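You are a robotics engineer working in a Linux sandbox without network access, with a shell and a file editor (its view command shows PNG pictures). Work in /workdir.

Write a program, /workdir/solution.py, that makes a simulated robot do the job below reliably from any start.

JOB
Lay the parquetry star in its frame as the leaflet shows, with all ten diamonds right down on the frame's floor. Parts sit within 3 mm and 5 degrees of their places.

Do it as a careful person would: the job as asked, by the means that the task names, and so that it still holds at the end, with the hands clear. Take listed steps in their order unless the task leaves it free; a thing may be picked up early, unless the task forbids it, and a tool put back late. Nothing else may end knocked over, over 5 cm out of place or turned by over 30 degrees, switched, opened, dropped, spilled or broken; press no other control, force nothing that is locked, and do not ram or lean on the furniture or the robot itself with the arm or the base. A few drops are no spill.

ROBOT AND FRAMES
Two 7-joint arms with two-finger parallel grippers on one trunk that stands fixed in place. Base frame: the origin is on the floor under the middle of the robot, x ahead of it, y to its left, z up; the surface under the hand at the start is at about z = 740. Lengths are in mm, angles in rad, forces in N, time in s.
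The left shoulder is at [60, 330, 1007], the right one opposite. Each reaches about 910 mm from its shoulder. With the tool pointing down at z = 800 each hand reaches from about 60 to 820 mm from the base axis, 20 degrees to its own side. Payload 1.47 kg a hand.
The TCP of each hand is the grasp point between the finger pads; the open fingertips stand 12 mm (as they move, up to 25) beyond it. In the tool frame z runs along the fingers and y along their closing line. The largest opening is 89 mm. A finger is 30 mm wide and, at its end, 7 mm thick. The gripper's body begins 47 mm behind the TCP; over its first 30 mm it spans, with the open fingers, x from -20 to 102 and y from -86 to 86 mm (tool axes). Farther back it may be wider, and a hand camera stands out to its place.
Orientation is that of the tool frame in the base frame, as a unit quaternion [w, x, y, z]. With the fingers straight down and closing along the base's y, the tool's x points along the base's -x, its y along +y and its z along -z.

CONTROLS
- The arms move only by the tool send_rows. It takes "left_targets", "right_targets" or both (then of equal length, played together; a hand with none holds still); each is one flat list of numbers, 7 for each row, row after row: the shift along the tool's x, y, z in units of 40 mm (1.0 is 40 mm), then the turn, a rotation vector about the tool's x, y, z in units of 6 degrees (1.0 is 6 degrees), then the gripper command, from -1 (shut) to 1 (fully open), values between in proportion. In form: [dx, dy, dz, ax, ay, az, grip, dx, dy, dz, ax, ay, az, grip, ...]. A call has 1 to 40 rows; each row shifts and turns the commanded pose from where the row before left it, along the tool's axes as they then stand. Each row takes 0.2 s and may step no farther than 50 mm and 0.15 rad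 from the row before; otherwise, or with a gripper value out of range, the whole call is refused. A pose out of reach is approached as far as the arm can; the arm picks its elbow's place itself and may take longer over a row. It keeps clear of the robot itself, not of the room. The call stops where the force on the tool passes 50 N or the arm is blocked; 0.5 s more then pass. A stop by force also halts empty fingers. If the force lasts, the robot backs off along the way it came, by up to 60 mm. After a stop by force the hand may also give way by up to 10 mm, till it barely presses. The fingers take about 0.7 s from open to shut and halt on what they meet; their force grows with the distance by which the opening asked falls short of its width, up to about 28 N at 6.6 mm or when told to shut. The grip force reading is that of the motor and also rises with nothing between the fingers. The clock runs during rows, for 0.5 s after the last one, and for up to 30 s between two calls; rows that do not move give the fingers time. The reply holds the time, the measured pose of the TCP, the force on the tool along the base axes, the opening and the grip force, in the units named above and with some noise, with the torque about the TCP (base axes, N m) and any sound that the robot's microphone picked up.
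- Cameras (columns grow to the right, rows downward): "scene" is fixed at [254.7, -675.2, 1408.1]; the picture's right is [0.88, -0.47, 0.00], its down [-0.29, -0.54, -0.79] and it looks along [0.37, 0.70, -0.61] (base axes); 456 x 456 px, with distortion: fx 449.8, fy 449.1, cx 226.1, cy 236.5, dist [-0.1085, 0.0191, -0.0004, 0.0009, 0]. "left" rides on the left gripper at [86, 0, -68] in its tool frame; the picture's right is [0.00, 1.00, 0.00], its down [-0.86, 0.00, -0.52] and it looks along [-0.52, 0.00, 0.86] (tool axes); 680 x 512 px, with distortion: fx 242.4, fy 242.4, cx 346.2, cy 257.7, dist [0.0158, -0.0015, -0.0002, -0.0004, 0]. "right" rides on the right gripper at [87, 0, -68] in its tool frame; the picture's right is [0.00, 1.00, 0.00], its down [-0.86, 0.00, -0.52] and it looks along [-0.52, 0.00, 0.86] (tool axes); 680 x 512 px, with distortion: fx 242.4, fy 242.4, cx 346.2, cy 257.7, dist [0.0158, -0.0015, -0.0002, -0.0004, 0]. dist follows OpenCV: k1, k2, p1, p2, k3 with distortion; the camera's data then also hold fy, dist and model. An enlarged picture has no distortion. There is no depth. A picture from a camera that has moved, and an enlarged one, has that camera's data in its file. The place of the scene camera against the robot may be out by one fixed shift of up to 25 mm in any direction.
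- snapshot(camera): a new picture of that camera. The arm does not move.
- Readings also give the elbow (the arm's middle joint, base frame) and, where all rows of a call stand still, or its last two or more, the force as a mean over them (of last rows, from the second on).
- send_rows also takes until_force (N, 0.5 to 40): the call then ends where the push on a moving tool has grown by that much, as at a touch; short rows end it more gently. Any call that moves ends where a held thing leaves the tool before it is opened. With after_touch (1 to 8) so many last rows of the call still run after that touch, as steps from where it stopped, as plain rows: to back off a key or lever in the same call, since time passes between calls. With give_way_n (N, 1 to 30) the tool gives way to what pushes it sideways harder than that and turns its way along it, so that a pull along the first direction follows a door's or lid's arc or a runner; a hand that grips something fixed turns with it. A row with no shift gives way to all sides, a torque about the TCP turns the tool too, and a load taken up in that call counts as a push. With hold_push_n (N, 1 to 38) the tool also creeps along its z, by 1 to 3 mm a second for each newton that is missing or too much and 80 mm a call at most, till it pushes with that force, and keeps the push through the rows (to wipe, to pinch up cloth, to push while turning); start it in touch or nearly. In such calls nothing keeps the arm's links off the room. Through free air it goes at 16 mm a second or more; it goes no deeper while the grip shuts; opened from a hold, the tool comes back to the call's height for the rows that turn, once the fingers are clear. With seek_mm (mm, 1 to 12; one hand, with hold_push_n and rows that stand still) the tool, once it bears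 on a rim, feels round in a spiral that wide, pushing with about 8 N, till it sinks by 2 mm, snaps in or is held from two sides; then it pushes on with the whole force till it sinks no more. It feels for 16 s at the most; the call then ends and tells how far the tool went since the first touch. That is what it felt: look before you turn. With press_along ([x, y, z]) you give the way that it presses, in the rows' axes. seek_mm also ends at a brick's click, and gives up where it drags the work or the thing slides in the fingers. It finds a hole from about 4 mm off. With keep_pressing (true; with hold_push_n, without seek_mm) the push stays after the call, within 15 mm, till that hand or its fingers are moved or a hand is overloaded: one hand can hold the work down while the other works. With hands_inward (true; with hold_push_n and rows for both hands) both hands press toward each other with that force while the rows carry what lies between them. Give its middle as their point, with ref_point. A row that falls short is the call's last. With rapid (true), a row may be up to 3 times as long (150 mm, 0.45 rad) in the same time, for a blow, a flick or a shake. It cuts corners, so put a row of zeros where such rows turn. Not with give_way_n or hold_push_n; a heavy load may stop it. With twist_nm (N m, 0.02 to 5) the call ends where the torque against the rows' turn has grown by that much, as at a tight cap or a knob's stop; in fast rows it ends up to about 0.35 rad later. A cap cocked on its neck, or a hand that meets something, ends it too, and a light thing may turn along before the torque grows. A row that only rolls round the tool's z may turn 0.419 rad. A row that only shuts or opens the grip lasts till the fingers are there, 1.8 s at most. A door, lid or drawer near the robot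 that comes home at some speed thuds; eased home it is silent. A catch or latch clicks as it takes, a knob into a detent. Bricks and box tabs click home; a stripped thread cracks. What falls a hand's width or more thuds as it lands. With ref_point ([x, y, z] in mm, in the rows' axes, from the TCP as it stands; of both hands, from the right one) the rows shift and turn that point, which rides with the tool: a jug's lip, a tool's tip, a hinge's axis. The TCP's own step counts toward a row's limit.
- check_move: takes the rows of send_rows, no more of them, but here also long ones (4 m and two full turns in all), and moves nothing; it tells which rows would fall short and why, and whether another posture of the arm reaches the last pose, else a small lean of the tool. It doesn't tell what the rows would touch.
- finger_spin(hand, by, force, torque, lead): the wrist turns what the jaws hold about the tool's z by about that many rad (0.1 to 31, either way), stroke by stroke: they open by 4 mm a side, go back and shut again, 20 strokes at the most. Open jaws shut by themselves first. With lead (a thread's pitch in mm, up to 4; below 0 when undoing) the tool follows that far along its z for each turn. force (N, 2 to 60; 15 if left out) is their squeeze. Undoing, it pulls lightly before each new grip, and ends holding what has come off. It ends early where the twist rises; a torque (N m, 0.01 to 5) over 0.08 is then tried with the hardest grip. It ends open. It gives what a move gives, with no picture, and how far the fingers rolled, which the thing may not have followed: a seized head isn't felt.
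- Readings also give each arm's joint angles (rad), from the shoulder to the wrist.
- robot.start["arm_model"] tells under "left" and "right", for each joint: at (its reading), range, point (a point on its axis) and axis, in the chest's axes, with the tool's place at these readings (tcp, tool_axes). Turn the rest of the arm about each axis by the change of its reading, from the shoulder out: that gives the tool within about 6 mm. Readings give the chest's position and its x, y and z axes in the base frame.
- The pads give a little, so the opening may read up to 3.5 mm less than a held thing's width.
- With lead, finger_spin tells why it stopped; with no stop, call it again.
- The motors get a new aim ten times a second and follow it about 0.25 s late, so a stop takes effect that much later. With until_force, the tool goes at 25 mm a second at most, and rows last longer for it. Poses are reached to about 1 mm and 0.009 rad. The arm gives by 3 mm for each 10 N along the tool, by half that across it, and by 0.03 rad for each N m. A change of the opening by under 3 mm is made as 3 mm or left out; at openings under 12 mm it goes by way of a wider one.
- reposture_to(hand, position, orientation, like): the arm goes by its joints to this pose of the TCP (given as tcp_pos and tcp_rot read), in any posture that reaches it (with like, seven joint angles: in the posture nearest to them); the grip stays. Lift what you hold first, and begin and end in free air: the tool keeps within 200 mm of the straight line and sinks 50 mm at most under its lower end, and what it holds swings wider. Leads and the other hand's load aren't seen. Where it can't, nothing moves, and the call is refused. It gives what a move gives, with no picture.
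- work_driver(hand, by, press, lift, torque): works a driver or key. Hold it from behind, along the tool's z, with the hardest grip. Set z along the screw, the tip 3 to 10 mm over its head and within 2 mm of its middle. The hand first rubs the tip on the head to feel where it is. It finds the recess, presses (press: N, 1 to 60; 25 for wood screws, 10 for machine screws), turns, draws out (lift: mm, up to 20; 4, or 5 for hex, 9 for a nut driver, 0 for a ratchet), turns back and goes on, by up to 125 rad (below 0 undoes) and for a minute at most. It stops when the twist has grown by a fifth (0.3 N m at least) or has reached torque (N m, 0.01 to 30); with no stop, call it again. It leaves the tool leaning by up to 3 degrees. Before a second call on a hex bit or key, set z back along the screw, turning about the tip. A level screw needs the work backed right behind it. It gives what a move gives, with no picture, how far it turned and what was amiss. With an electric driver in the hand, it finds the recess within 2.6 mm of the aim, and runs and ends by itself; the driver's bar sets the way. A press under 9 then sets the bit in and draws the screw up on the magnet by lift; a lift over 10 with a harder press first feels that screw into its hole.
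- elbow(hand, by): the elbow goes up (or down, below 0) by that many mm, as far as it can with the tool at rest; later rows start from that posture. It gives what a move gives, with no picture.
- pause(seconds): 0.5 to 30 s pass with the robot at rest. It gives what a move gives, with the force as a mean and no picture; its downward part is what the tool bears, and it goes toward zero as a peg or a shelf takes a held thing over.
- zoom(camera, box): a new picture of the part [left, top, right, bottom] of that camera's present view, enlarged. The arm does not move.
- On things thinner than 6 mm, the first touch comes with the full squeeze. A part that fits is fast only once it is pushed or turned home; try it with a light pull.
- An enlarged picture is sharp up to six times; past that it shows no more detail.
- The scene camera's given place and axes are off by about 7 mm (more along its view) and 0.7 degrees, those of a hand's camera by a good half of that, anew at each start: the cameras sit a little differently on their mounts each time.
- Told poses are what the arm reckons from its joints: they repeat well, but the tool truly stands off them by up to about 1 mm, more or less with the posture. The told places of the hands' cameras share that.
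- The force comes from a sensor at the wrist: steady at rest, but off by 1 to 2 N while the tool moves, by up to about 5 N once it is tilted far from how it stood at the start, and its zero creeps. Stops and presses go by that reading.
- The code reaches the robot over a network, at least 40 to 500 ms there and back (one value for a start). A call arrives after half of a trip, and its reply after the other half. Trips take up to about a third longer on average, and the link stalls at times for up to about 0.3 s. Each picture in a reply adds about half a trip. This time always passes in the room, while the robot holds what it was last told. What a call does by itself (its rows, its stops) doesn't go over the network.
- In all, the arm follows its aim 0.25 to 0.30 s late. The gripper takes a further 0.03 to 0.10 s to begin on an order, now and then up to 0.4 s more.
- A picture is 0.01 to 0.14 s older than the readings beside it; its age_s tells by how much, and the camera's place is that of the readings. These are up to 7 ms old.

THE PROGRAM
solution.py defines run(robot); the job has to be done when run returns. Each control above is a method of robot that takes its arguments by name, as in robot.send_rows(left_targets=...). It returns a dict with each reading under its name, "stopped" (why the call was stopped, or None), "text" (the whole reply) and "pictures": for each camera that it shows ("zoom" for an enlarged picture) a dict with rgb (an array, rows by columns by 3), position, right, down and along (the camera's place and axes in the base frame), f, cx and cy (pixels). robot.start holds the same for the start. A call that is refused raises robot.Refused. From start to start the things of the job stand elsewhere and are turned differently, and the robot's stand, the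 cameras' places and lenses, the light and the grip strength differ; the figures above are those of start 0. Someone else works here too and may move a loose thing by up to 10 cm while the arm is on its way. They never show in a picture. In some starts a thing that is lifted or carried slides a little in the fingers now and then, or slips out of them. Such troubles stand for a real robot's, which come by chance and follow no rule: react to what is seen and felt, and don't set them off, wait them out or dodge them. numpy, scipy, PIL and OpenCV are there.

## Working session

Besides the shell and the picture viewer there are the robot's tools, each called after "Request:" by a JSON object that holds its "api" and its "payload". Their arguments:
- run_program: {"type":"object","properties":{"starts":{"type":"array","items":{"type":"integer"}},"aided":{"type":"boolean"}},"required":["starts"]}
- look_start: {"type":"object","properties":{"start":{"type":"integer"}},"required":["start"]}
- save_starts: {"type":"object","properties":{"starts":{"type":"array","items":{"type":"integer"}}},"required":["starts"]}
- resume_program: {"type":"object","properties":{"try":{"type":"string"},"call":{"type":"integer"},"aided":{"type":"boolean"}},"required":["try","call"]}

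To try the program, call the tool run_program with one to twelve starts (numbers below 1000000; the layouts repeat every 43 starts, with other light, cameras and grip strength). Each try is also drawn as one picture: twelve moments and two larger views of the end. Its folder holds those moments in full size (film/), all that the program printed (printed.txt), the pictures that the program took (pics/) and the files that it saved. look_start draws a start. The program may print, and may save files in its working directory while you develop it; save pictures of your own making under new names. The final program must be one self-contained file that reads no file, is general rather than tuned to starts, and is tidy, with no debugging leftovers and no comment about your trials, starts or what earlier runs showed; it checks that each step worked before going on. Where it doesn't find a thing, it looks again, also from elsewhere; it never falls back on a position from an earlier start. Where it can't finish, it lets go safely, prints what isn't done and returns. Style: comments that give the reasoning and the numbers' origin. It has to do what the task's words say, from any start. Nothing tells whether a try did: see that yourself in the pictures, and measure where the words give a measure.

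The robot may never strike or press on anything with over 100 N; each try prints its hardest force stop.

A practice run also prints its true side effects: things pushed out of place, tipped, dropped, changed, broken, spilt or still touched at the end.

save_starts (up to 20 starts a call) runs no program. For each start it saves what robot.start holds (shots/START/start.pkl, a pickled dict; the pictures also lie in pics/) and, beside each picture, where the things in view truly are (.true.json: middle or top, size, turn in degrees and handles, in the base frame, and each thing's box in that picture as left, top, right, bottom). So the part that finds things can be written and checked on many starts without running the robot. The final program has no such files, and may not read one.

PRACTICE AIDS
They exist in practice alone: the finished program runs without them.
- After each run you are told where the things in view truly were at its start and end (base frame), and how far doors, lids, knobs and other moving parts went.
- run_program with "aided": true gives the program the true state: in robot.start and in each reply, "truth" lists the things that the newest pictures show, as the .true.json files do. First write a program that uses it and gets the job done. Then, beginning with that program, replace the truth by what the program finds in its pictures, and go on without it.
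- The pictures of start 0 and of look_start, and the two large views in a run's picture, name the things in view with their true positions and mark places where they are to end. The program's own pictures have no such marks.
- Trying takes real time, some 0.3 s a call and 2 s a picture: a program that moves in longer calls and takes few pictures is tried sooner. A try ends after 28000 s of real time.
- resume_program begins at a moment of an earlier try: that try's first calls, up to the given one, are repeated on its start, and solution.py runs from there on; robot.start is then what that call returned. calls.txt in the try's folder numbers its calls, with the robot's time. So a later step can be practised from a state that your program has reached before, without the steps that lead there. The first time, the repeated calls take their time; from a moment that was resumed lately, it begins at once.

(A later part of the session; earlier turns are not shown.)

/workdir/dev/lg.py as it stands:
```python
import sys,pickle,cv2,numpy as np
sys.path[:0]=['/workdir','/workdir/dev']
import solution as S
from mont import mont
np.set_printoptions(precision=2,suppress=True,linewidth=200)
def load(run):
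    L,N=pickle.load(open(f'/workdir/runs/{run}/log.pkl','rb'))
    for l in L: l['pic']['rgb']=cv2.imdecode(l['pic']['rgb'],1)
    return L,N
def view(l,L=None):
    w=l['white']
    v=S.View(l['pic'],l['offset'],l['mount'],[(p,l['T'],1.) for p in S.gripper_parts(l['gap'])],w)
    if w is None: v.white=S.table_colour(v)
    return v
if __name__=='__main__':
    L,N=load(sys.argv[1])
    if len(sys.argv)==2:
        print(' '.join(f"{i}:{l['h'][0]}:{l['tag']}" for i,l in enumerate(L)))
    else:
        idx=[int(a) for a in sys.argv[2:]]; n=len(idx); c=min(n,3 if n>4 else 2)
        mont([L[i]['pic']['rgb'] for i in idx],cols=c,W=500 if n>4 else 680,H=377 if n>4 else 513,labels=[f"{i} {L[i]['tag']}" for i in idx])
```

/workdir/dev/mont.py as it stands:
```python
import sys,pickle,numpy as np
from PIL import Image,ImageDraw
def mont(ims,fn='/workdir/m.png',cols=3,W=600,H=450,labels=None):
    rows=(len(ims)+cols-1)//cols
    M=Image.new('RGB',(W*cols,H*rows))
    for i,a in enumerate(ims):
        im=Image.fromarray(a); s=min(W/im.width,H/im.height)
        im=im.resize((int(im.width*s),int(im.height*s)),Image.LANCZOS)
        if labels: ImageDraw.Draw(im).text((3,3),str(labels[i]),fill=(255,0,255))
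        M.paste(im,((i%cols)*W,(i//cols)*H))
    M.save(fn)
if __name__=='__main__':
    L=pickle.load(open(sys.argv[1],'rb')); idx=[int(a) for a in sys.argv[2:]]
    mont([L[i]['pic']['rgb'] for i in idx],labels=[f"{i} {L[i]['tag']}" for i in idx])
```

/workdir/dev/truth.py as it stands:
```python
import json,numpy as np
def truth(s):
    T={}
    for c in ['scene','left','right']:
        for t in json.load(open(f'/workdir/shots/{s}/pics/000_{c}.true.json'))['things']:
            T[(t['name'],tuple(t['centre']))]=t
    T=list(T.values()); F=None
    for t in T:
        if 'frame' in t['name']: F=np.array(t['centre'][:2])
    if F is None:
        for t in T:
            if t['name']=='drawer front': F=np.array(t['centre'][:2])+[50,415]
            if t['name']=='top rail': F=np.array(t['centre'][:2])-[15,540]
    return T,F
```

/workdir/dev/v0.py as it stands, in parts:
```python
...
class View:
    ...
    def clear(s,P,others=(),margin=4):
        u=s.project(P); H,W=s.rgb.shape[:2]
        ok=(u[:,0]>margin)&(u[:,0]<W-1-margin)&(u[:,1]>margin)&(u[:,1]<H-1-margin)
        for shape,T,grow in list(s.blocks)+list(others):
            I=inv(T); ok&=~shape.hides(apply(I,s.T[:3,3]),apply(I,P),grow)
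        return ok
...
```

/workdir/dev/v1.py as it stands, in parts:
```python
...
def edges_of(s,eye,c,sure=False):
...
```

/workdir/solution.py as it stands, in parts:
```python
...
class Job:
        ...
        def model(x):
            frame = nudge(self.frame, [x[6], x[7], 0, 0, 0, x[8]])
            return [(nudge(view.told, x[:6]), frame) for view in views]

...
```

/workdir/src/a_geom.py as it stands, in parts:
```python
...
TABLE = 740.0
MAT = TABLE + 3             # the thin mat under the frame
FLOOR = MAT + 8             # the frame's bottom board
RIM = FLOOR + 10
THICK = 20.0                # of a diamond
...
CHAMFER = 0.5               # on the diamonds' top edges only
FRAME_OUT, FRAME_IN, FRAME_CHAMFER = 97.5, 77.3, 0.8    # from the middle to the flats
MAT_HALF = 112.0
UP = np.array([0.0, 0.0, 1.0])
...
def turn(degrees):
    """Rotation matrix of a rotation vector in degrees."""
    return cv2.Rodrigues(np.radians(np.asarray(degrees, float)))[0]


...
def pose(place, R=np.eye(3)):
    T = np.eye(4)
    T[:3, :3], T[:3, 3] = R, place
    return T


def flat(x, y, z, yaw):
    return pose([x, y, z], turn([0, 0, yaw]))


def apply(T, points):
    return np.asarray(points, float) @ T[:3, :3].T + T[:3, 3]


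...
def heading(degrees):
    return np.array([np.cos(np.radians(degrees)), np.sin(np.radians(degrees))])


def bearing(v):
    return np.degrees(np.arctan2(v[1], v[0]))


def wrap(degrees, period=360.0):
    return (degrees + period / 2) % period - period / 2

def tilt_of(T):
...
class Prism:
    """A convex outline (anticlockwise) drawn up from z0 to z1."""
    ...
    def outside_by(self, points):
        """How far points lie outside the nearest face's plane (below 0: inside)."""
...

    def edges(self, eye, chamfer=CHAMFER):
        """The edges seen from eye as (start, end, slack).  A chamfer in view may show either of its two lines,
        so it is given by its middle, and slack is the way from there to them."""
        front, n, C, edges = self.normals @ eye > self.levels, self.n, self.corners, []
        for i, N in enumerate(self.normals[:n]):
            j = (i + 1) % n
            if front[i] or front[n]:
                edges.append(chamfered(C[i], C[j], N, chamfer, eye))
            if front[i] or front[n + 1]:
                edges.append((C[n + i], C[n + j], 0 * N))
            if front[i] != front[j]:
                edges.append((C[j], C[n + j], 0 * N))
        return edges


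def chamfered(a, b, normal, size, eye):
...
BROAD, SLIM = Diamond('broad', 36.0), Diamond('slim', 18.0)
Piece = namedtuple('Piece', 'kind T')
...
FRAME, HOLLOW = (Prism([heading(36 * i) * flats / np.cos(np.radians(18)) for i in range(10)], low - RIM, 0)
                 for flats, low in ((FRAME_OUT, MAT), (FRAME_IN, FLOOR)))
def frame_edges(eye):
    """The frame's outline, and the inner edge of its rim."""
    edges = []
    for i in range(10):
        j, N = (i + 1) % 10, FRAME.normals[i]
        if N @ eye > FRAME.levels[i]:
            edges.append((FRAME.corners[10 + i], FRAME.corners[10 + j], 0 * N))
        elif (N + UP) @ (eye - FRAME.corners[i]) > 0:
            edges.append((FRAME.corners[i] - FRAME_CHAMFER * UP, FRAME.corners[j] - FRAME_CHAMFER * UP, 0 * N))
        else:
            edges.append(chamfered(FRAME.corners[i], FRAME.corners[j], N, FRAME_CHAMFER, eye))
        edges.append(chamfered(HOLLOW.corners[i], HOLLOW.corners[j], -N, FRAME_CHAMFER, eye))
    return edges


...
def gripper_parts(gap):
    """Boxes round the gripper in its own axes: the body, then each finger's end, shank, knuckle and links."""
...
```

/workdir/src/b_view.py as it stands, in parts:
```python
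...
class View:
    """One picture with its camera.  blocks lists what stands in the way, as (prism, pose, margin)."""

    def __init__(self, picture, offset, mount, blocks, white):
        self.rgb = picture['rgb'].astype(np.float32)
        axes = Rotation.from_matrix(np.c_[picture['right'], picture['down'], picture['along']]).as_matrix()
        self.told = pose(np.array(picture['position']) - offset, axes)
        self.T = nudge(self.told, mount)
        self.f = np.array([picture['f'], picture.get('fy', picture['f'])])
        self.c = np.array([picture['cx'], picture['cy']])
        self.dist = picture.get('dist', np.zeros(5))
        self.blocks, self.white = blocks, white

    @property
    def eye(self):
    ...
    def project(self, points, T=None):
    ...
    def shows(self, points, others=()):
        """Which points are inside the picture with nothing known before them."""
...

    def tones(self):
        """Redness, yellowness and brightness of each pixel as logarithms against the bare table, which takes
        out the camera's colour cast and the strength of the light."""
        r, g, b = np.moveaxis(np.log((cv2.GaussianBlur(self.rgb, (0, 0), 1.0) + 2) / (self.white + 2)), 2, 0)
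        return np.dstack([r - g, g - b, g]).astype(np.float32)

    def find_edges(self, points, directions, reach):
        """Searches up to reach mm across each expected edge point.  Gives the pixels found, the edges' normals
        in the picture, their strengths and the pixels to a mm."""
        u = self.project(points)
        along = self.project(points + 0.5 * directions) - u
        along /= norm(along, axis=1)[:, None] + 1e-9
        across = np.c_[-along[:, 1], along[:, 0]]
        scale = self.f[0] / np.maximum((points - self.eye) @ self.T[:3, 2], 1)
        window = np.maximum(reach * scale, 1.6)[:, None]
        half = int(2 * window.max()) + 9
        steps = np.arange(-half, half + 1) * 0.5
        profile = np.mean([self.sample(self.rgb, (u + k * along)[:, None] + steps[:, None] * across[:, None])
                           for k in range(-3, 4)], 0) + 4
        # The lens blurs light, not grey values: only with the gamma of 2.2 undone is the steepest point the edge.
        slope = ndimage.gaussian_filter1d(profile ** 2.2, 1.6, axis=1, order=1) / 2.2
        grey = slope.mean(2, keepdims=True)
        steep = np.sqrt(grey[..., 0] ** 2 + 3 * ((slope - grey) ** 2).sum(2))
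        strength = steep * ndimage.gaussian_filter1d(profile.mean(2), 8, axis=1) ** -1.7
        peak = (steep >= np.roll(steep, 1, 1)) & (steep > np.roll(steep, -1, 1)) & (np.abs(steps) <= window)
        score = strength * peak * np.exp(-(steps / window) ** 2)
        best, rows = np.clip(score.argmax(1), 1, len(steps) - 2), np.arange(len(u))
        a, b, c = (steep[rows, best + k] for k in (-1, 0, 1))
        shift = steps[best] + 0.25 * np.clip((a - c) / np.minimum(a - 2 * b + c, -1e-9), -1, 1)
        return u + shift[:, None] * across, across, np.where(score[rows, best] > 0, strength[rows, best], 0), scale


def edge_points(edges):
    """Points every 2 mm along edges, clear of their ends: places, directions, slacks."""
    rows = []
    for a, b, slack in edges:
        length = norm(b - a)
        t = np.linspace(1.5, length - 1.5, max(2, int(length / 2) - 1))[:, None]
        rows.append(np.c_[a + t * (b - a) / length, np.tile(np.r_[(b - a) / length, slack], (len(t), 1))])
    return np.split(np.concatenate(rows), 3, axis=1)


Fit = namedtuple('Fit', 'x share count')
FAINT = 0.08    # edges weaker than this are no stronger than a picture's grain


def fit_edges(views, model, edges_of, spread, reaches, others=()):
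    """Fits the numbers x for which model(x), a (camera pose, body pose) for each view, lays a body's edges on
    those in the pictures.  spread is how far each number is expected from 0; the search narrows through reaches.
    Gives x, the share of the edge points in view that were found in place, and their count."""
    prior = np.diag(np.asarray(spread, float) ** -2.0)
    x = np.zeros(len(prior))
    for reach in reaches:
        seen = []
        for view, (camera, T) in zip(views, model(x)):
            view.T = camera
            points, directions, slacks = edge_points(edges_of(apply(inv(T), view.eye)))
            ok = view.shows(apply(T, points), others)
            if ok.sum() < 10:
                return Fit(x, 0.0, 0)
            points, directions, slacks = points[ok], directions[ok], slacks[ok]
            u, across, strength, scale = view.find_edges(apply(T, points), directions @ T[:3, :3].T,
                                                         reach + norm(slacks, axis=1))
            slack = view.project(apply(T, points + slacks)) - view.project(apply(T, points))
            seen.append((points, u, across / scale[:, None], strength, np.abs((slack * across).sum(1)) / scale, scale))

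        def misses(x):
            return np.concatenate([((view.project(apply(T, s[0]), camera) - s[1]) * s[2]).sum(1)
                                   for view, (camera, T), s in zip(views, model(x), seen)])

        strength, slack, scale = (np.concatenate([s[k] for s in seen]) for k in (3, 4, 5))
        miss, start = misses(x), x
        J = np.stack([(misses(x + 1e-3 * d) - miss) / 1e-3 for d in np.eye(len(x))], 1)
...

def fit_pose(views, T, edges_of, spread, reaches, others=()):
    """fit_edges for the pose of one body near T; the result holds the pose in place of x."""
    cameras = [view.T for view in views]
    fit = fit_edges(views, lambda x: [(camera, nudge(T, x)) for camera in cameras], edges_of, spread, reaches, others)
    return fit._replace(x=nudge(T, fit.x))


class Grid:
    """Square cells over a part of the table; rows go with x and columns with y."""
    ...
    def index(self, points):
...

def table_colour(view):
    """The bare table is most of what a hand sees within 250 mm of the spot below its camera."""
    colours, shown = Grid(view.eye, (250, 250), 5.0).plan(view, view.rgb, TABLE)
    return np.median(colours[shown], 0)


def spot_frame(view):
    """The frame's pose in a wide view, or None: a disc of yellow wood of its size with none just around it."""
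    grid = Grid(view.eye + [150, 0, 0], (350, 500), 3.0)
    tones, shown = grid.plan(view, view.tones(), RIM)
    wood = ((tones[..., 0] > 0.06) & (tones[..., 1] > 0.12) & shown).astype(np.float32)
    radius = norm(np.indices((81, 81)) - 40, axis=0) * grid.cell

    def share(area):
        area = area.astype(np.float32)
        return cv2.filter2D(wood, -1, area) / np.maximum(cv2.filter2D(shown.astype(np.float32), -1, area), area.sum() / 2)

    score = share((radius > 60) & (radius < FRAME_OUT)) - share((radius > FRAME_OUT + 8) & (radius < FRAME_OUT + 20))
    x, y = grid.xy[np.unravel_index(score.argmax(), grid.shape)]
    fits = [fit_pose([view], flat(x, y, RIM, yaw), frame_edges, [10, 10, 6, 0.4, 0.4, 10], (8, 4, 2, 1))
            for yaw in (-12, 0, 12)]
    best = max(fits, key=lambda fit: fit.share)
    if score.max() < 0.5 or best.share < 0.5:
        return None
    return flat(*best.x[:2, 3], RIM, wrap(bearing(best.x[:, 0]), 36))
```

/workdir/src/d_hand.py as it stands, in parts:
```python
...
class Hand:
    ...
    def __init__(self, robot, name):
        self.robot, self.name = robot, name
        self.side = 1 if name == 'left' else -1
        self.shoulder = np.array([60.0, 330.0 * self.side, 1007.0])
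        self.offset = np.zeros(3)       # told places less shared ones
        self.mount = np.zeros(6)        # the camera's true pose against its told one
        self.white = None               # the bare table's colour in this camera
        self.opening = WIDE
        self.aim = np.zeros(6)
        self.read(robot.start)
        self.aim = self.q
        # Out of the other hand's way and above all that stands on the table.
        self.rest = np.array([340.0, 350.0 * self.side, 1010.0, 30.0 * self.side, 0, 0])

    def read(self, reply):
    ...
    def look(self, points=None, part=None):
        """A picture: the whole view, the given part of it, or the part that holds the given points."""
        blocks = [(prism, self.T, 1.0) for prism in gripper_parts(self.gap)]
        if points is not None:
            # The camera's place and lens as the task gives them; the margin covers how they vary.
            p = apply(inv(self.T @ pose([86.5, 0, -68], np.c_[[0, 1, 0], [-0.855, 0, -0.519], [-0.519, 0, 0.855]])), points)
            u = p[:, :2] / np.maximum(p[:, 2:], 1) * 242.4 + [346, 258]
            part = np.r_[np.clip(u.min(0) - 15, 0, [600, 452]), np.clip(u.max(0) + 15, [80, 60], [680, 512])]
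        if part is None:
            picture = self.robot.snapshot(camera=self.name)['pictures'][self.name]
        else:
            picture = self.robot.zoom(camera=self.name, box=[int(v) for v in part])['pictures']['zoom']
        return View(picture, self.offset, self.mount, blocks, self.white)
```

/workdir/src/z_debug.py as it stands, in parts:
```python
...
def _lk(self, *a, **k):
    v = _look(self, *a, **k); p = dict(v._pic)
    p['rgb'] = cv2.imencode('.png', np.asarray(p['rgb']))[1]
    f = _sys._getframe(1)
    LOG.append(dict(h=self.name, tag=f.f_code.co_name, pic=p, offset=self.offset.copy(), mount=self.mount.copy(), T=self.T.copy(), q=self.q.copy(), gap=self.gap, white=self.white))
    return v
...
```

View /workdir/m.png

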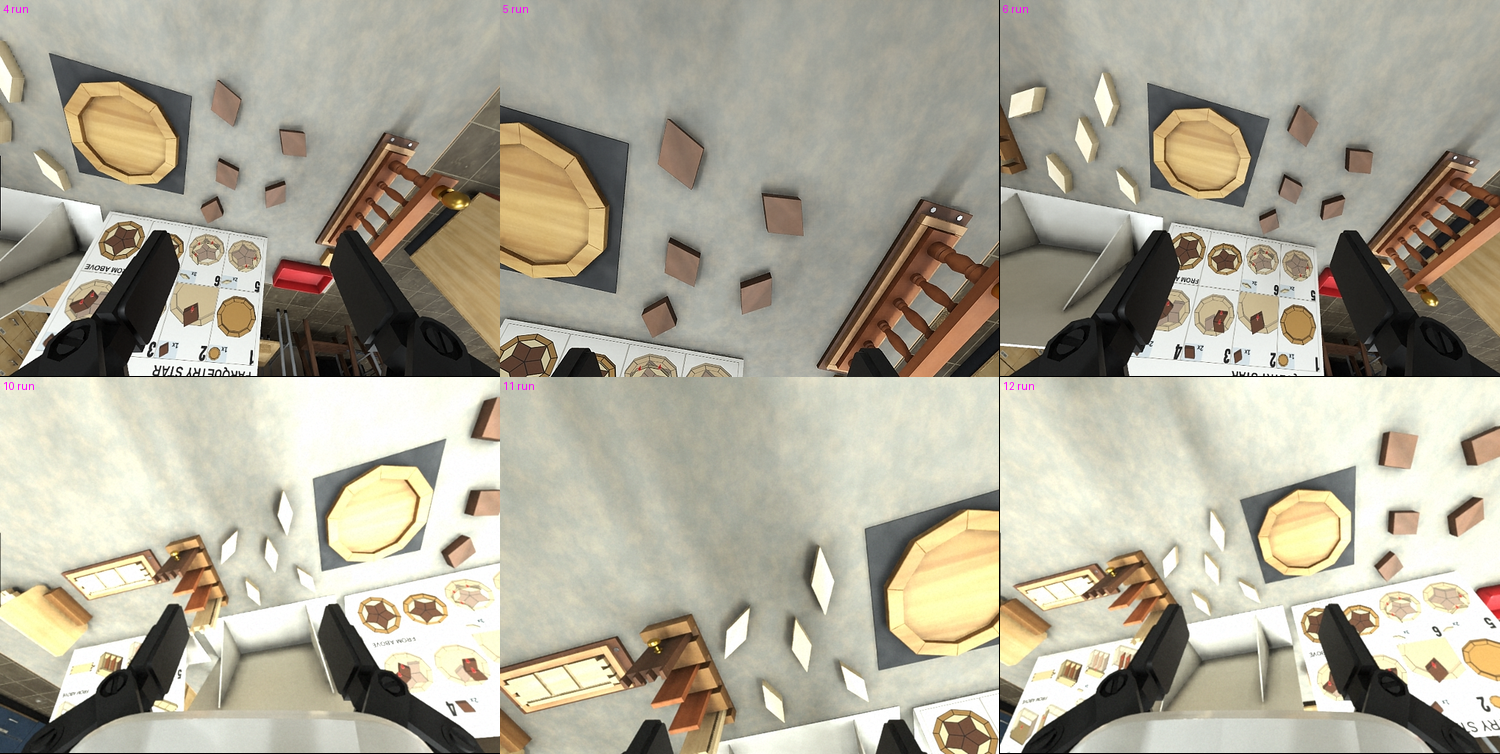

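```bash
cd /workdir/src
python - <<'EOF'
s=open('b_view.py').read()
i=s.index('def table_colour(view):')
s=s[:i]
s=s.replace('''    def __init__(self, picture, offset, mount, blocks, white):''','''    def __init__(self, picture, offset, mount, blocks):''')
s=s.replace('''        self.blocks, self.white = blocks, white
''','''        self.blocks = blocks
''')
a=s.index('    def tones(self):'); b=s.index('    def find_edges(')
s=s[:a]+'''    def tones(self, frame=None):
        """Redness, yellowness and brightness of each pixel, as logarithms against the bare table, which takes out
        colour cast and exposure.  Off the mat, the table is most of what lies within 250 mm of the camera."""
        grid = Grid(self.eye, (250, 250), 4.0)
        colours, shown = grid.plan(self, self.rgb, TABLE)
        if frame is not None:
            shown &= np.abs(apply(inv(frame), grid.points(RIM))[..., :2]).max(2) > MAT_HALF
        table = np.median(colours[shown] if shown.any() else self.rgb.reshape(-1, 3), 0)
        r, g, b = np.moveaxis(np.log((cv2.GaussianBlur(self.rgb, (0, 0), 1.0) + 2) / (table + 2)), 2, 0)
        return np.dstack([r - g, g - b, g]).astype(np.float32)

    def slopes(self):
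        """For each pixel: how strong an edge it lies on, and the direction of that edge's normal."""
        root = np.sqrt(self.rgb + 4)
        gx, gy = (ndimage.gaussian_filter(root, (1, 1, 0), order=order) for order in ((0, 1, 0), (1, 0, 0)))
        c, s = (cv2.GaussianBlur(m.mean(2), (0, 0), 1.0) for m in (gx * gx - gy * gy, 2 * gx * gy))
        return np.sqrt(np.hypot(c, s)), np.arctan2(s, c) / 2

'''+s[b:]
open('b_view.py','w').write(s)
s=open('d_hand.py').read()
s=s.replace("        self.white = None               # the bare table's colour in this camera\n","").replace("blocks, self.white)","blocks)")
open('d_hand.py','w').write(s)
s=open('z_debug.py').read()
s=s.replace("blocks, white)","blocks)").replace(", white=self.white","")
open('z_debug.py','w').write(s)
s=open('../dev/lg.py').read()
a=s.index('def view'); b=s.index("if __name__")
s=s[:a]+'''def view(l):
    return S.View(l['pic'],l['offset'],l['mount'],[(p,l['T'],1.) for p in S.gripper_parts(l['gap'])])
'''+s[b:]
open('../dev/lg.py','w').write(s)
EOF
cat > c_find.py <<'EOF'

# ------------------------------------------------------------------------------------------- finding the things

def spot_frame(view):
    """The frame's pose in a wide view, or None: a disc of yellow wood of its size with none just around it."""
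    grid = Grid(view.eye + [150, 0, 0], (350, 500), 3.0)
    tones, shown = grid.plan(view, view.tones(), RIM)
    wood = ((tones[..., 0] > 0.03) & (tones[..., 1] > 0.12) & shown).astype(np.float32)
    radius = norm(np.indices((81, 81)) - 40, axis=0) * grid.cell

    def share(area):
        area = area.astype(np.float32)
        return cv2.filter2D(wood, -1, area) / np.maximum(cv2.filter2D(shown.astype(np.float32), -1, area), area.sum() / 2)

    score = share((radius > FRAME_IN) & (radius < FRAME_OUT)) - share((radius > FRAME_OUT + 8) & (radius < FRAME_OUT + 20))
    x, y = grid.xy[np.unravel_index(score.argmax(), grid.shape)]
    fits = [fit_pose([view], flat(x, y, RIM, yaw), frame_edges, [10, 10, 8, 0.4, 0.4, 10], (8, 4, 2, 1))
            for yaw in (-12, 0, 12)]
    best = max(fits, key=lambda fit: fit.share)
    if score.max() < 0.4 or best.share < 0.5:
        return None
    return flat(*best.x[:2, 3], RIM, wrap(bearing(best.x[:, 0]), 36))


def has_colour(kind, tones):
    """Loose bounds on a kind's colour, wide enough for its top in a hand's shadow: the broad diamonds are
    red-brown and less yellow than the frame, the slim ones are pale and a little yellow."""
    red, yellow, bright = np.moveaxis(tones, -1, 0)
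    if kind is BROAD:
        return (red > 0.08) & (yellow < red + 0.04) & (bright < 0.15)
    return (red < 0.11) & (yellow < 0.3) & (bright + 3 * np.maximum(yellow, 0) > 0.13)


def face_points(kind, inset, z):
    """25 points spread over a diamond's section at the level z, inset from its sides."""
    size = 1 - 2 * inset / kind.width
    u, v = np.meshgrid(*[np.linspace(-size / 2, size / 2, 5)] * 2)
    return np.c_[(u + v).ravel() * kind.long, (u - v).ravel() * kind.short, np.full(25, z)]


def disc(radius):
    return (norm(np.indices((2 * int(radius) + 1,) * 2) - int(radius), axis=0) <= radius + 0.3).astype(np.uint8)


class Relief:
    """A map of the heights of all that is known to be on the table."""

    def __init__(self, frame, pieces):
        self.grid = Grid(frame[:2, 3], (450, 650), 2.0)
        self.height = np.full(self.grid.shape, TABLE, np.float32)
        cells = self.around(frame, 1.5 * MAT_HALF)
        local = apply(inv(frame), self.grid.points(RIM - 1)[cells])
        self.height[cells] = np.select([HOLLOW.outside_by(local) < 0, FRAME.outside_by(local) < 0,
                                        np.abs(local[..., :2]).max(2) < MAT_HALF], [FLOOR, RIM, MAT], TABLE)
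        for kind, T in pieces:
            cells = self.around(T, kind.long + THICK)
            # Along each cell's plumb line, the faces that look up bound the piece from above, the others from below.
            normals = kind.normals @ T[:3, :3].T
            rise = np.where(np.abs(normals[:, 2]) < 1e-6, 1e-6, normals[:, 2])
            z = (kind.levels - (self.grid.xy[cells] - T[:2, 3]) @ normals[:, :2].T) / rise + T[2, 3]
            top, bottom = z[..., rise > 0].min(2), z[..., rise < 0].max(2)
            self.height[cells] = np.maximum(self.height[cells], np.where(top > bottom, top, 0))

    def around(self, T, radius):
        (i0, j0), (i1, j1) = self.grid.index(T[:2, 3] - radius), self.grid.index(T[:2, 3] + radius)
        return np.s_[i0:i1 + 1, j0:j1 + 1]

    def under(self, points):
        return self.height[self.grid.index(points)]


def bare_table(view, tones, grid):
    """The cells seen to be bare: the largest patch of the table's own hue that no sharp edge crosses.
    Shadows are darker but soft, so they count as table."""
    plan, shown = grid.plan(view, tones, TABLE)
    edges, _ = grid.plan(view, view.slopes()[0], TABLE)
    plain = shown & (np.abs(plan[..., 0]) < 0.08) & (np.abs(plan[..., 1]) < 0.1) & (edges < 0.1)
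    labels, count = ndimage.label(cv2.morphologyEx(plain.astype(np.uint8), cv2.MORPH_OPEN, disc(2)))
    if not count:
        return plain & False
    return labels == 1 + np.bincount(labels.ravel())[1:].argmax()


# A diamond's twelve edges: their two corners and their two faces, numbered as in Prism.
EDGE_ENDS = np.array([(i + a, (i + b) % 4 + c) for a, b, c in ((0, 1, 0), (4, 1, 4), (0, 0, 4)) for i in range(4)])
EDGE_FACES = np.array([(i, other) for i in range(4) for other in (4, 5, (i - 1) % 4)]).reshape(4, 3, 2)
EDGE_FACES = EDGE_FACES.transpose(1, 0, 2).reshape(12, 2)

LYING = [turn([0, 0, yaw]) for yaw in np.arange(0, 180, 7.5)]
LEANING = [turn([*(tilt * heading(way)), 0]) @ R for R in LYING for tilt, ways in ((10, 6), (20, 10), (31, 14))
           for way in np.arange(ways) * 360 / ways]
ON_EDGE = None


class Search:
    """Finds diamonds in one view: tries the poses in which one could rest where its colour shows, keeps those whose
    edges lie near edges of the picture, and fits these exactly."""

    def __init__(self, view, frame):
        self.view, self.frame = view, frame
        self.tones = view.tones(frame)
        strength, direction = view.slopes()
        strength = np.clip((strength - 0.04) / 0.12, 0, 1)
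        # One map for each 15 degrees of direction, widened by the 2 to 3 mm that a tried pose may be off.
        scale = view.f[0] / (view.eye[2] - TABLE)
        self.maps = np.array([cv2.GaussianBlur(cv2.dilate(
            (strength * np.maximum(np.cos(2 * (direction - np.radians(15 * k))), 0) ** 4).astype(np.float32),
            disc(1.2 * scale)), (0, 0), 1.2 * scale) for k in range(12)])

    def pixels(self, u):
        size = self.maps.shape[1:]
        return np.clip(u[..., 1].astype(int), 0, size[0] - 1), np.clip(u[..., 0].astype(int), 0, size[1] - 1)

    def support(self, kind, places, R):
        """For a diamond turned by R at each of the places: the share of its edges' length that lies on edges."""
        corners = self.view.project(places[:, None] + kind.corners @ R.T)
        front = (self.view.eye - places) @ R @ kind.normals.T > kind.levels
        a, b = corners[:, EDGE_ENDS[:, 0]], corners[:, EDGE_ENDS[:, 1]]
        weight = norm(b - a, axis=2) * front[:, EDGE_FACES].any(2)
        k = np.rint(np.degrees(np.arctan2((b - a)[..., 0], (a - b)[..., 1])) / 15).astype(int) % 12
        found = sum(self.maps[(k, *self.pixels(a + t * (b - a) + 0.5))] for t in (0.15, 0.5, 0.85)) / 3
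        return (found * weight).sum(1) / weight.sum(1)

    def coloured(self, kind, T, others):
        """The share of the top face that has the kind's colour."""
        points = apply(T, face_points(kind, 4, THICK / 2))
        points = points[self.view.shows(points, others)]
        return has_colour(kind, self.tones[self.pixels(self.view.project(points))]).mean() if len(points) > 5 else 0.0

    def confirm(self, kind, T, known, reaches=(4, 2, 1, 0.5)):
        """The piece fitted near T, or None.  Where that fits as well, it is taken to lie flat."""
        others = [(FRAME, self.frame, -3)] * bool(T[2, 3] < FLOOR + 5) + [(p.kind, p.T, 0.5) for p in known]
        fit = fit_pose([self.view], T, kind.edges, [5, 5, 1.5] + [0.3 + 0.5 * tilt_of(T)] * 2 + [6], reaches, others)
        if fit.share < 0.65 or fit.count < 50 or self.coloured(kind, fit.x, others) < 0.6:
            return None, fit
        return Piece(kind, fit.x), fit

    def find(self, kind, known, middle, radius, turns=LYING):
        """The diamonds of a kind within radius of middle, besides the known ones."""
        relief = Relief(self.frame, known)
        grid = Grid(middle, (radius, radius), 3.5)
        colour = cv2.blur(has_colour(kind, self.tones).astype(np.float32), (5, 5)) > 0.7
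        seeds = grid.points(0.0).reshape(-1, 3)
        seeds[:, 2] = relief.under(seeds) + THICK
        seeds = seeds[self.view.shows(seeds)]
        seeds = seeds[colour[self.pixels(self.view.project(seeds))]]
        tried = []
        for R in turns if len(seeds) else []:
            foot = face_points(kind, 3, -THICK / 2) @ R.T
            places = np.c_[seeds[:, :2], (relief.under(seeds[:, None] + foot) - foot[:, 2]).max(1)]
            score = self.support(kind, places, R)
            tried += [(score[i], pose(places[i], R)) for i in np.argsort(-score)[:40] if score[i] > 0.4]
        found, failed = [], []
        for score, T in sorted(tried, key=lambda t: -t[0]):
            if len(failed) > 12:
                break
            if (any(norm(T[:3, 3] - p.T[:3, 3]) < 20 for p in found)
                    or sum(norm(T[:3, 3] - F[:3, 3]) < 12 for F in failed) > 1):
                continue
            piece, fit = self.confirm(kind, T, known + found)
            DBG.append((kind.name, score, T[:3, 3], fit.share, fit.count, piece is not None))
            if piece:
                found.append(piece)
            else:
                failed.append(T)
        return found
DBG = []
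EOF
cat a_geom.py b_view.py c_find.py d_hand.py > ../solution.py
cd ..; cat > dev/td.py <<'EOF'
from lg import *
from truth import truth
import time
ims=[]
for s in (0,33,36,8,16,22):
    L,N=load(f'011_start{s}'); F=N['frame']; TT=truth(s)[0]
    for i in (5,11):
        v=view(L[i]); t=time.time(); se=S.Search(v,F); S.DBG.clear()
        P=se.find(S.BROAD,[],v.eye[:2]+[100,0],350); P+=se.find(S.SLIM,P,v.eye[:2]+[100,0],350)
        t=time.time()-t
        err=[]
        for p in P:
            c=[q for q in TT if q['name'].startswith(p.kind.name)]
            q=min(c,key=lambda q:np.linalg.norm(np.array(q['centre'])-p.T[:3,3])) if c else None
            err.append(round(float(np.linalg.norm(np.array(q['centre'])-p.T[:3,3])),1) if q else -1)
        print(s,i,round(t,1),err,'ok',[(round(float(d[1]),2),round(float(d[3]),2)) for d in S.DBG if d[5]],'bad',len([d for d in S.DBG if not d[5]]),[(round(float(d[1]),2),round(float(d[3]),2)) for d in sorted([d for d in S.DBG if not d[5]],key=lambda d:-d[3])[:2]])
        g=S.Grid(F[:2,3]+[0,240 if i==5 else -240],(330,330),2.)
        b=S.bare_table(v,se.tones,g); im=g.plan(v,v.rgb,740)[0]; im[b]*=[.6,1,.6]; ims.append(im.astype(np.uint8))
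mont(ims,cols=4,W=331,H=331)
EOF
cd dev; python td.py
```

```text
0 5 1.3 [1.8, 2.8, 2.1, 2.7, 3.4] ok [(0.94, 0.96), (0.93, 1.0), (0.93, 1.0), (0.89, 0.98), (0.87, 1.0)] bad 26 [(0.64, 0.59), (0.65, 0.56)]
0 11 1.3 [1.6, 2.4, 1.3, 1.2] ok [(0.98, 0.72), (0.92, 0.68), (0.9, 0.67), (0.88, 0.69)] bad 26 [(0.94, 0.63), (0.92, 0.63)]
33 5 1.4 [6.0, 6.2, 4.6, 2.6, 3.8] ok [(0.9, 1.0), (0.89, 1.0), (0.87, 1.0), (0.87, 0.82), (0.87, 0.88)] bad 26 [(0.7, 0.53), (0.64, 0.52)]
33 11 1.5 [2.3, 2.2, 3.6, 3.2, 3.6] ok [(0.96, 0.77), (0.94, 0.8), (0.88, 0.83), (0.87, 0.87), (0.84, 0.78)] bad 26 [(0.63, 0.59), (0.6, 0.58)]
36 5 1.3 [2.2, 0.9, 1.0, 1.5, 2.4] ok [(0.93, 0.99), (0.92, 1.0), (0.91, 0.85), (0.91, 0.99), (0.89, 1.0)] bad 26 [(0.58, 0.61), (0.63, 0.53)]
36 11 1.4 [3.2, 1.9, 0.8, 0.6] ok [(0.94, 0.71), (0.93, 0.71), (0.91, 0.95), (0.9, 0.92)] bad 26 [(0.91, 0.61), (0.71, 0.61)]
8 5 1.0 [2.7, 2.8, 1.0, 2.0, 1.7] ok [(0.95, 1.0), (0.95, 1.0), (0.92, 1.0), (0.91, 1.0), (0.84, 1.0)] bad 26 [(0.67, 0.54), (0.64, 0.54)]
8 11 1.2 [1.1, 1.3, 1.1, 1.6, 2.0, 187.8] ok [(0.93, 0.83), (0.92, 0.78), (0.91, 0.71), (0.9, 0.89), (0.9, 0.67), (0.61, 0.68)] bad 26 [(0.59, 0.6), (0.57, 0.6)]
16 5 1.0 [3.1, 4.4, 4.5, 5.0, 2.7] ok [(0.92, 1.0), (0.9, 1.0), (0.9, 1.0), (0.89, 0.99), (0.85, 1.0)] bad 26 [(0.61, 0.55), (0.67, 0.54)]
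16 11 1.2 [2.6, 1.2, 2.1, 2.1, 2.3] ok [(0.92, 0.72), (0.92, 0.77), (0.91, 0.84), (0.91, 0.85), (0.84, 0.69)] bad 26 [(0.61, 0.49), (0.62, 0.48)]
22 5 1.0 [1.3, 1.1, 2.4, 1.8, 2.3] ok [(0.95, 0.99), (0.93, 1.0), (0.93, 0.88), (0.91, 1.0), (0.88, 0.99)] bad 26 [(0.71, 0.64), (0.7, 0.6)]
22 11 1.2 [1.8, 0.9, 0.4, 2.0] ok [(0.95, 0.83), (0.92, 0.77), (0.91, 0.67), (0.86, 0.7)] bad 26 [(0.64, 0.63), (0.62, 0.62)]
```

View /workdir/m.png

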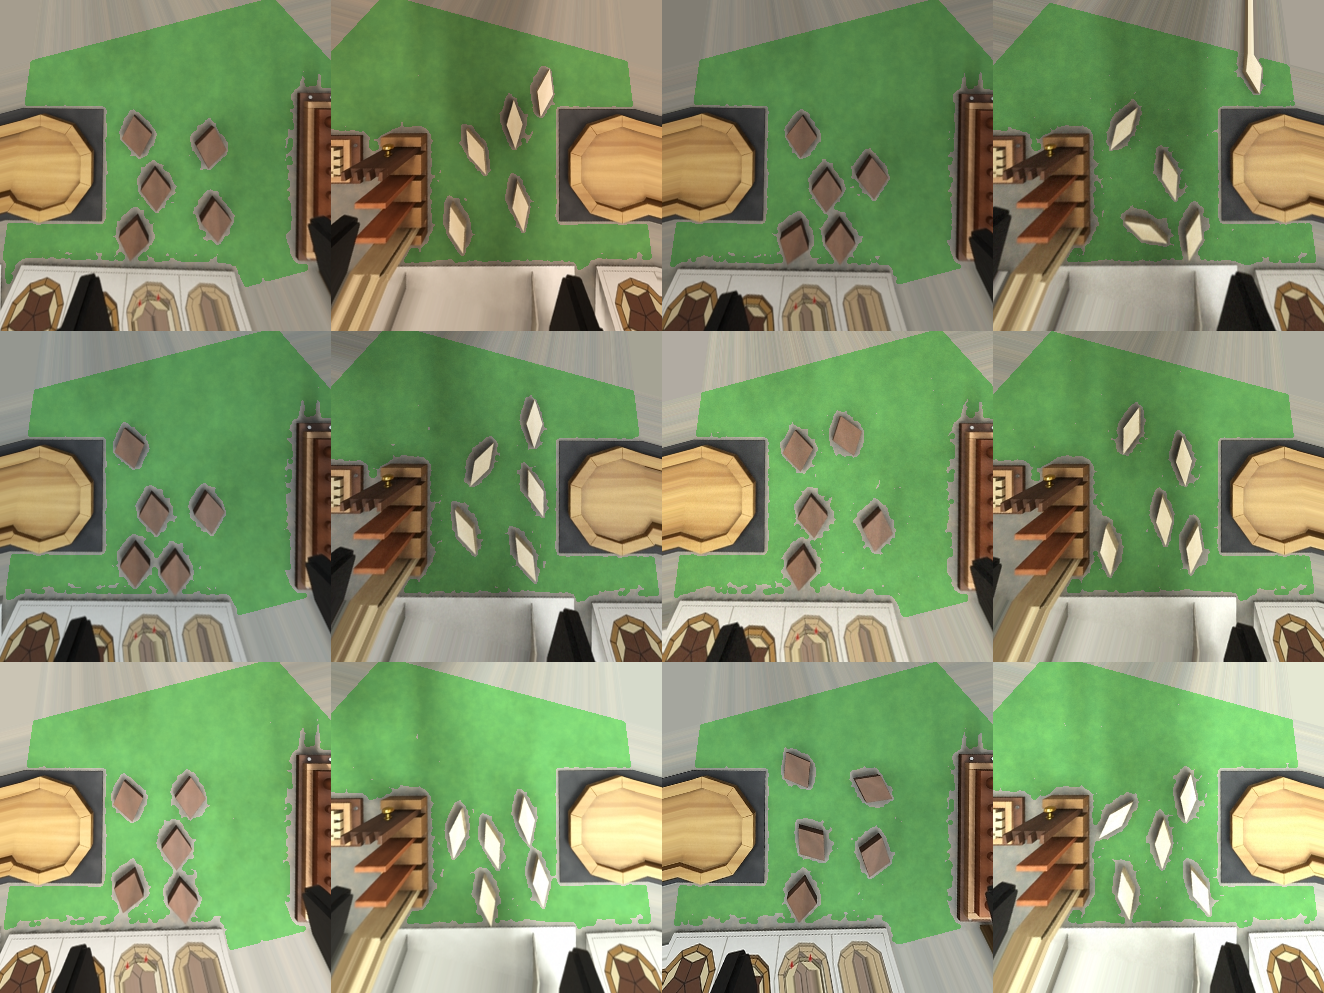

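```bash
cd /workdir/dev; cat > ov.py <<'EOF'
from lg import *
def overlay(v,items,z=5,half=None,others=()):
    """items: (edges_of,T). crop round first"""
    im=cv2.resize(v.rgb,None,fx=z,fy=z,interpolation=cv2.INTER_CUBIC).clip(0,255).astype(np.uint8); U=[]
    for E,T in items:
        P,D,Sl=S.edge_points(E(S.apply(S.inv(T),v.eye))); ok=v.shows(S.apply(T,P),others); P,D,Sl=P[ok],D[ok],Sl[ok]
        if not len(P): continue
        u=v.project(S.apply(T,P)); U.append(u)
        f,n,st,sc=v.find_edges(S.apply(T,P),D@T[:3,:3].T,0.5+np.linalg.norm(Sl,axis=1))
        for a,b,s in zip(u,f,st):
            cv2.circle(im,tuple(((a+.5)*z).astype(int)),1,(255,0,0),-1)
            if s>S.FAINT: cv2.circle(im,tuple(((b+.5)*z).astype(int)),1,(0,255,0),-1)
    if half:
        c=(U[0].mean(0)*z).astype(int); h=int(half*z); im=im[max(c[1]-h,0):c[1]+h,max(c[0]-h,0):c[0]+h]
    return im
EOF
cat > td2.py <<'EOF'
from ov import *
from truth import truth
ims=[]
for s in (0,22):
    L,N=load(f'011_start{s}'); F=N['frame']; v=view(L[11])
    for q in [q for q in truth(s)[0] if q['name'].startswith('slim')][:3]:
        f=S.fit_pose([v],S.flat(*q['centre'],q['yaw']+90),S.SLIM.edges,[5,5,1.5,.3,.3,6],(4,2,1,.5)); print(f.share,f.x[:3,3])
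        ims.append(overlay(v,[(S.SLIM.edges,f.x)],4,55))
mont(ims,cols=3,W=440,H=440)
EOF
python td2.py
```

```text
0.6730769230769231 [ 487.83 -196.69  751.35]
0.717948717948718 [ 550.4  -254.02  749.35]
0.6666666666666666 [ 602.04 -327.84  749.03]
0.7669172932330827 [ 521.39 -231.2   750.96]
0.6666666666666666 [ 563.65 -369.89  750.82]
0.6089743589743589 [ 610.79 -279.16  749.77]
```

View /workdir/m.png

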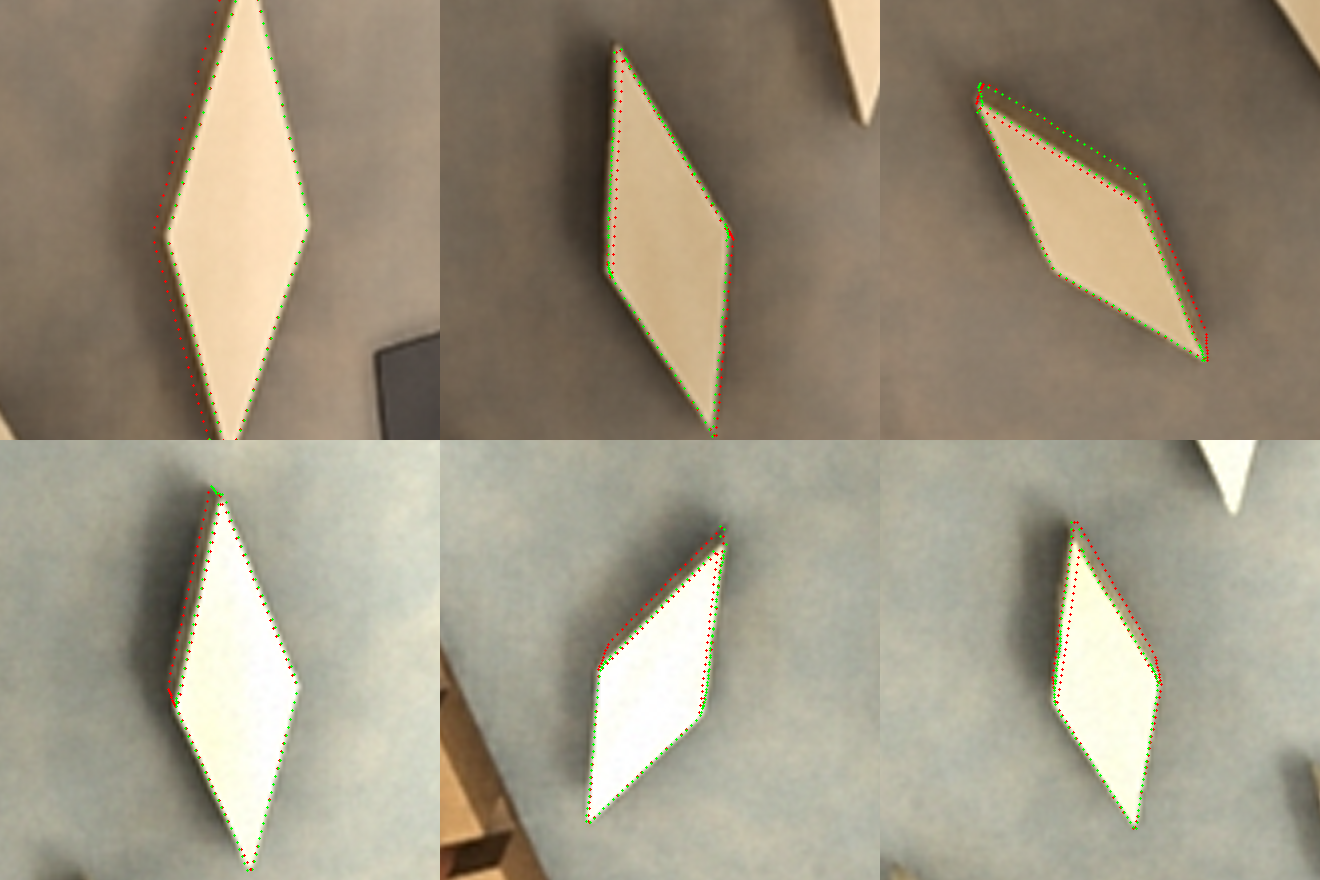

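```bash
cd /workdir/src
python - <<'EOF'
s=open('a_geom.py').read()
s=s.replace('''        """The edges seen from eye as (start, end, slack).  A chamfer in view may show either of its two lines,
        so it is given by its middle, and slack is the way from there to them."""''','''        """The edges seen from eye as (start, end, slack, side).  A chamfer in view may show either of its two lines,
        so it is given by its middle, and slack is the way from there to them.  Upright edges belong to no side."""''')
s=s.replace("edges.append(chamfered(C[i], C[j], N, chamfer, eye))","edges.append((*chamfered(C[i], C[j], N, CHAMFER, eye), i))").replace("def edges(self, eye, chamfer=CHAMFER)","def edges(self, eye)")
s=s.replace("edges.append((C[n + i], C[n + j], 0 * N))","edges.append((C[n + i], C[n + j], 0 * N, i))")
s=s.replace("edges.append((C[j], C[n + j], 0 * N))","edges.append((C[j], C[n + j], 0 * N, -1))")
s=s.replace("FRAME.corners[10 + j], 0 * N))","FRAME.corners[10 + j], 0 * N, i))")
s=s.replace("FRAME.corners[j] - FRAME_CHAMFER * UP, 0 * N))","FRAME.corners[j] - FRAME_CHAMFER * UP, 0 * N, i))")
s=s.replace("edges.append(chamfered(FRAME.corners[i], FRAME.corners[j], N, FRAME_CHAMFER, eye))","edges.append((*chamfered(FRAME.corners[i], FRAME.corners[j], N, FRAME_CHAMFER, eye), i))")
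s=s.replace("edges.append(chamfered(HOLLOW.corners[i], HOLLOW.corners[j], -N, FRAME_CHAMFER, eye))","edges.append((*chamfered(HOLLOW.corners[i], HOLLOW.corners[j], -N, FRAME_CHAMFER, eye), 10 + i))")
open('a_geom.py','w').write(s)
s=open('b_view.py').read()
a=s.index('def edge_points(edges):'); b=s.index('def fit_pose(')
s=s[:a]+'''def edge_points(edges):
    """Points every 2 mm along edges, clear of their ends: places, directions, slacks, and (side, edge number)."""
    rows = []
    for number, (a, b, slack, side) in enumerate(edges):
        length = norm(b - a)
        t = np.linspace(1.5, length - 1.5, max(2, int(length / 2) - 1))[:, None]
        rows.append(np.c_[a + t * (b - a) / length, np.tile(np.r_[(b - a) / length, slack, side, number], (len(t), 1))])
    return np.split(np.concatenate(rows), [3, 6, 9], axis=1)


Fit = namedtuple('Fit', 'x share sides')
FAINT = 0.08    # edges weaker than this are no stronger than a picture's grain


def fit_edges(views, model, edges_of, spread, reaches, others=()):
    """Fits the numbers x for which model(x), a (camera pose, body pose) for each view, lays a body's edges on
    those in the pictures.  spread is how far each number is expected from 0; the search narrows through reaches.
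    Gives x, the share of the outline that was found in place, and how many sides were in view.  A side counts by the
    better of its edges, as its face may be as bright as the top or as dark as its shadow."""
    prior = np.diag(np.asarray(spread, float) ** -2.0)
    x = np.zeros(len(prior))
    for reach in reaches:
        seen = []
        for number, (view, (camera, T)) in enumerate(zip(views, model(x))):
            view.T = camera
            rows = edge_points(edges_of(apply(inv(T), view.eye)))
            shown = view.shows(apply(T, rows[0]), others)
            if shown.sum() < 10:
                return Fit(x, 0.0, 0)
            points, directions, slacks, labels = (r[shown] for r in rows)
            u, across, strength, scale = view.find_edges(apply(T, points), directions @ T[:3, :3].T,
                                                         reach + norm(slacks, axis=1))
            slack = view.project(apply(T, points + slacks)) - view.project(apply(T, points))
            seen.append((points, u, across / scale[:, None], strength, np.abs((slack * across).sum(1)) / scale, scale,
                         np.c_[np.full(len(u), number), labels]))

        def misses(x):
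            return np.concatenate([((view.project(apply(T, s[0]), camera) - s[1]) * s[2]).sum(1)
                                   for view, (camera, T), s in zip(views, model(x), seen)])

        strength, slack, scale, labels = (np.concatenate([s[k] for s in seen]) for k in (3, 4, 5, 6))
        miss, start = misses(x), x
        J = np.stack([(misses(x + 1e-3 * d) - miss) / 1e-3 for d in np.eye(len(x))], 1)
        # Neighbouring points share their errors, so about 20 of them count as one measurement.
        trust = np.clip(strength / 0.3, 0, 1) * (strength > FAINT) / (20 * (0.05 ** 2 + slack ** 2 + (0.1 * reach) ** 2))
        for width in (0.7, 0.7, 0.4, 0.4, 0.4, 0.4):
            w = trust / (1 + ((miss + J @ (x - start)) / (width * reach + 2 * slack)) ** 2) ** 2
            x = np.linalg.solve(J.T @ (J * w[:, None]) + prior, J.T @ (w * (J @ start - miss)))
    # Washed-out highlights spread by up to a pixel.
    in_place = (strength > FAINT) & (np.abs(misses(x)) < 0.25 + slack + 1.0 / scale)
    sides = {}
    for label in np.unique(labels, axis=0):
        on_edge = in_place[(labels == label).all(1)]
        if label[1] >= 0 and len(on_edge) >= 6:
            sides[tuple(label[:2])] = max(sides.get(tuple(label[:2]), 0), on_edge.mean())
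    return Fit(x, np.mean(list(sides.values()) or 0), len(sides))


'''+s[s.index('def fit_pose('):]
open('b_view.py','w').write(s)
s=open('c_find.py').read()
s=s.replace('''        return (found * weight).sum(1) / weight.sum(1)
''','''        sides = (found * (weight > 0))[:, :8].reshape(-1, 2, 4).max(1)
        return (sides.mean(1) + sides.min(1) + (found * weight).sum(1) / weight.sum(1)) / 3
''').replace("fit.share < 0.65 or fit.count < 50","fit.share < 0.85 or fit.sides < 3").replace("fit.share, fit.count","fit.share, fit.sides")
open('c_find.py','w').write(s)
s=open('../dev/ov.py').read().replace("P,D,Sl=S.edge_points","P,D,Sl,_=S.edge_points"); open('../dev/ov.py','w').write(s)
EOF
cat a_geom.py b_view.py c_find.py d_hand.py > ../solution.py; cd ../dev; python td.py
```

```text
0 5 1.0 [2.8, 1.8, 2.6, 3.4, 2.1, 219.6, 213.6] ok [(0.94, 1.0), (0.93, 1.0), (0.92, 1.0), (0.89, 1.0), (0.89, 1.0), (0.62, 0.87), (0.6, 0.86)] bad 26 [(0.58, 0.81), (0.57, 0.76)]
0 11 1.2 [1.5, 2.1, 2.4, 1.2, 1.3] ok [(0.98, 1.0), (0.96, 1.0), (0.96, 1.0), (0.93, 1.0), (0.93, 1.0)] bad 26 [(0.56, 0.84), (0.59, 0.8)]
33 5 1.0 [6.0, 6.1, 4.6, 2.6, 3.8] ok [(0.95, 1.0), (0.93, 1.0), (0.89, 1.0), (0.83, 1.0), (0.82, 1.0)] bad 26 [(0.6, 0.97), (0.59, 0.8)]
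33 11 1.1 [617.6, 2.2, 2.2, 3.7, 3.2, 3.6] ok [(0.61, 0.88), (0.94, 0.99), (0.93, 1.0), (0.92, 1.0), (0.9, 1.0), (0.79, 1.0)] bad 26 [(0.66, 0.96), (0.53, 0.83)]
36 5 1.0 [0.9, 2.2, 1.5, 1.0, 2.4, 235.4] ok [(0.95, 1.0), (0.94, 1.0), (0.93, 1.0), (0.93, 1.0), (0.91, 1.0), (0.61, 0.91)] bad 26 [(0.62, 0.82), (0.62, 0.79)]
36 11 1.2 [601.4, 0.6, 3.1, 1.9, 0.8, 1.4] ok [(0.53, 0.89), (0.95, 1.0), (0.95, 1.0), (0.92, 1.0), (0.92, 1.0), (0.91, 1.0)] bad 26 [(0.63, 0.84), (0.63, 0.82)]
8 5 1.0 [1.0, 2.0, 2.8, 2.7, 1.7] ok [(0.95, 1.0), (0.92, 1.0), (0.92, 1.0), (0.91, 1.0), (0.78, 1.0)] bad 26 [(0.63, 0.84), (0.6, 0.82)]
8 11 1.3 [1.1, 2.2, 1.6, 3.5, 1.5] ok [(0.95, 1.0), (0.91, 1.0), (0.89, 1.0), (0.89, 0.93), (0.88, 1.0)] bad 26 [(0.54, 0.85), (0.53, 0.84)]
16 5 1.0 [4.4, 3.1, 4.5, 5.0, 2.7, 489.9] ok [(0.92, 1.0), (0.92, 1.0), (0.92, 1.0), (0.9, 0.99), (0.8, 1.0), (0.56, 0.94)] bad 26 [(0.65, 0.85), (0.66, 0.85)]
16 11 1.5 [1.2, 2.1, 2.1, 2.8, 1.9] ok [(0.94, 1.0), (0.94, 1.0), (0.92, 1.0), (0.9, 1.0), (0.86, 0.98)] bad 26 [(0.54, 0.84), (0.64, 0.82)]
22 5 1.0 [1.9, 1.3, 1.1, 2.4, 2.3, 223.4, 240.5] ok [(0.93, 1.0), (0.92, 1.0), (0.91, 1.0), (0.9, 1.0), (0.85, 1.0), (0.64, 0.87), (0.66, 0.89)] bad 26 [(0.67, 0.95), (0.69, 0.93)]
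22 11 1.2 [1.8, 1.4, 0.4, 0.9, 1.6] ok [(0.97, 1.0), (0.94, 1.0), (0.92, 1.0), (0.91, 1.0), (0.88, 1.0)] bad 26 [(0.54, 0.83), (0.64, 0.82)]
```

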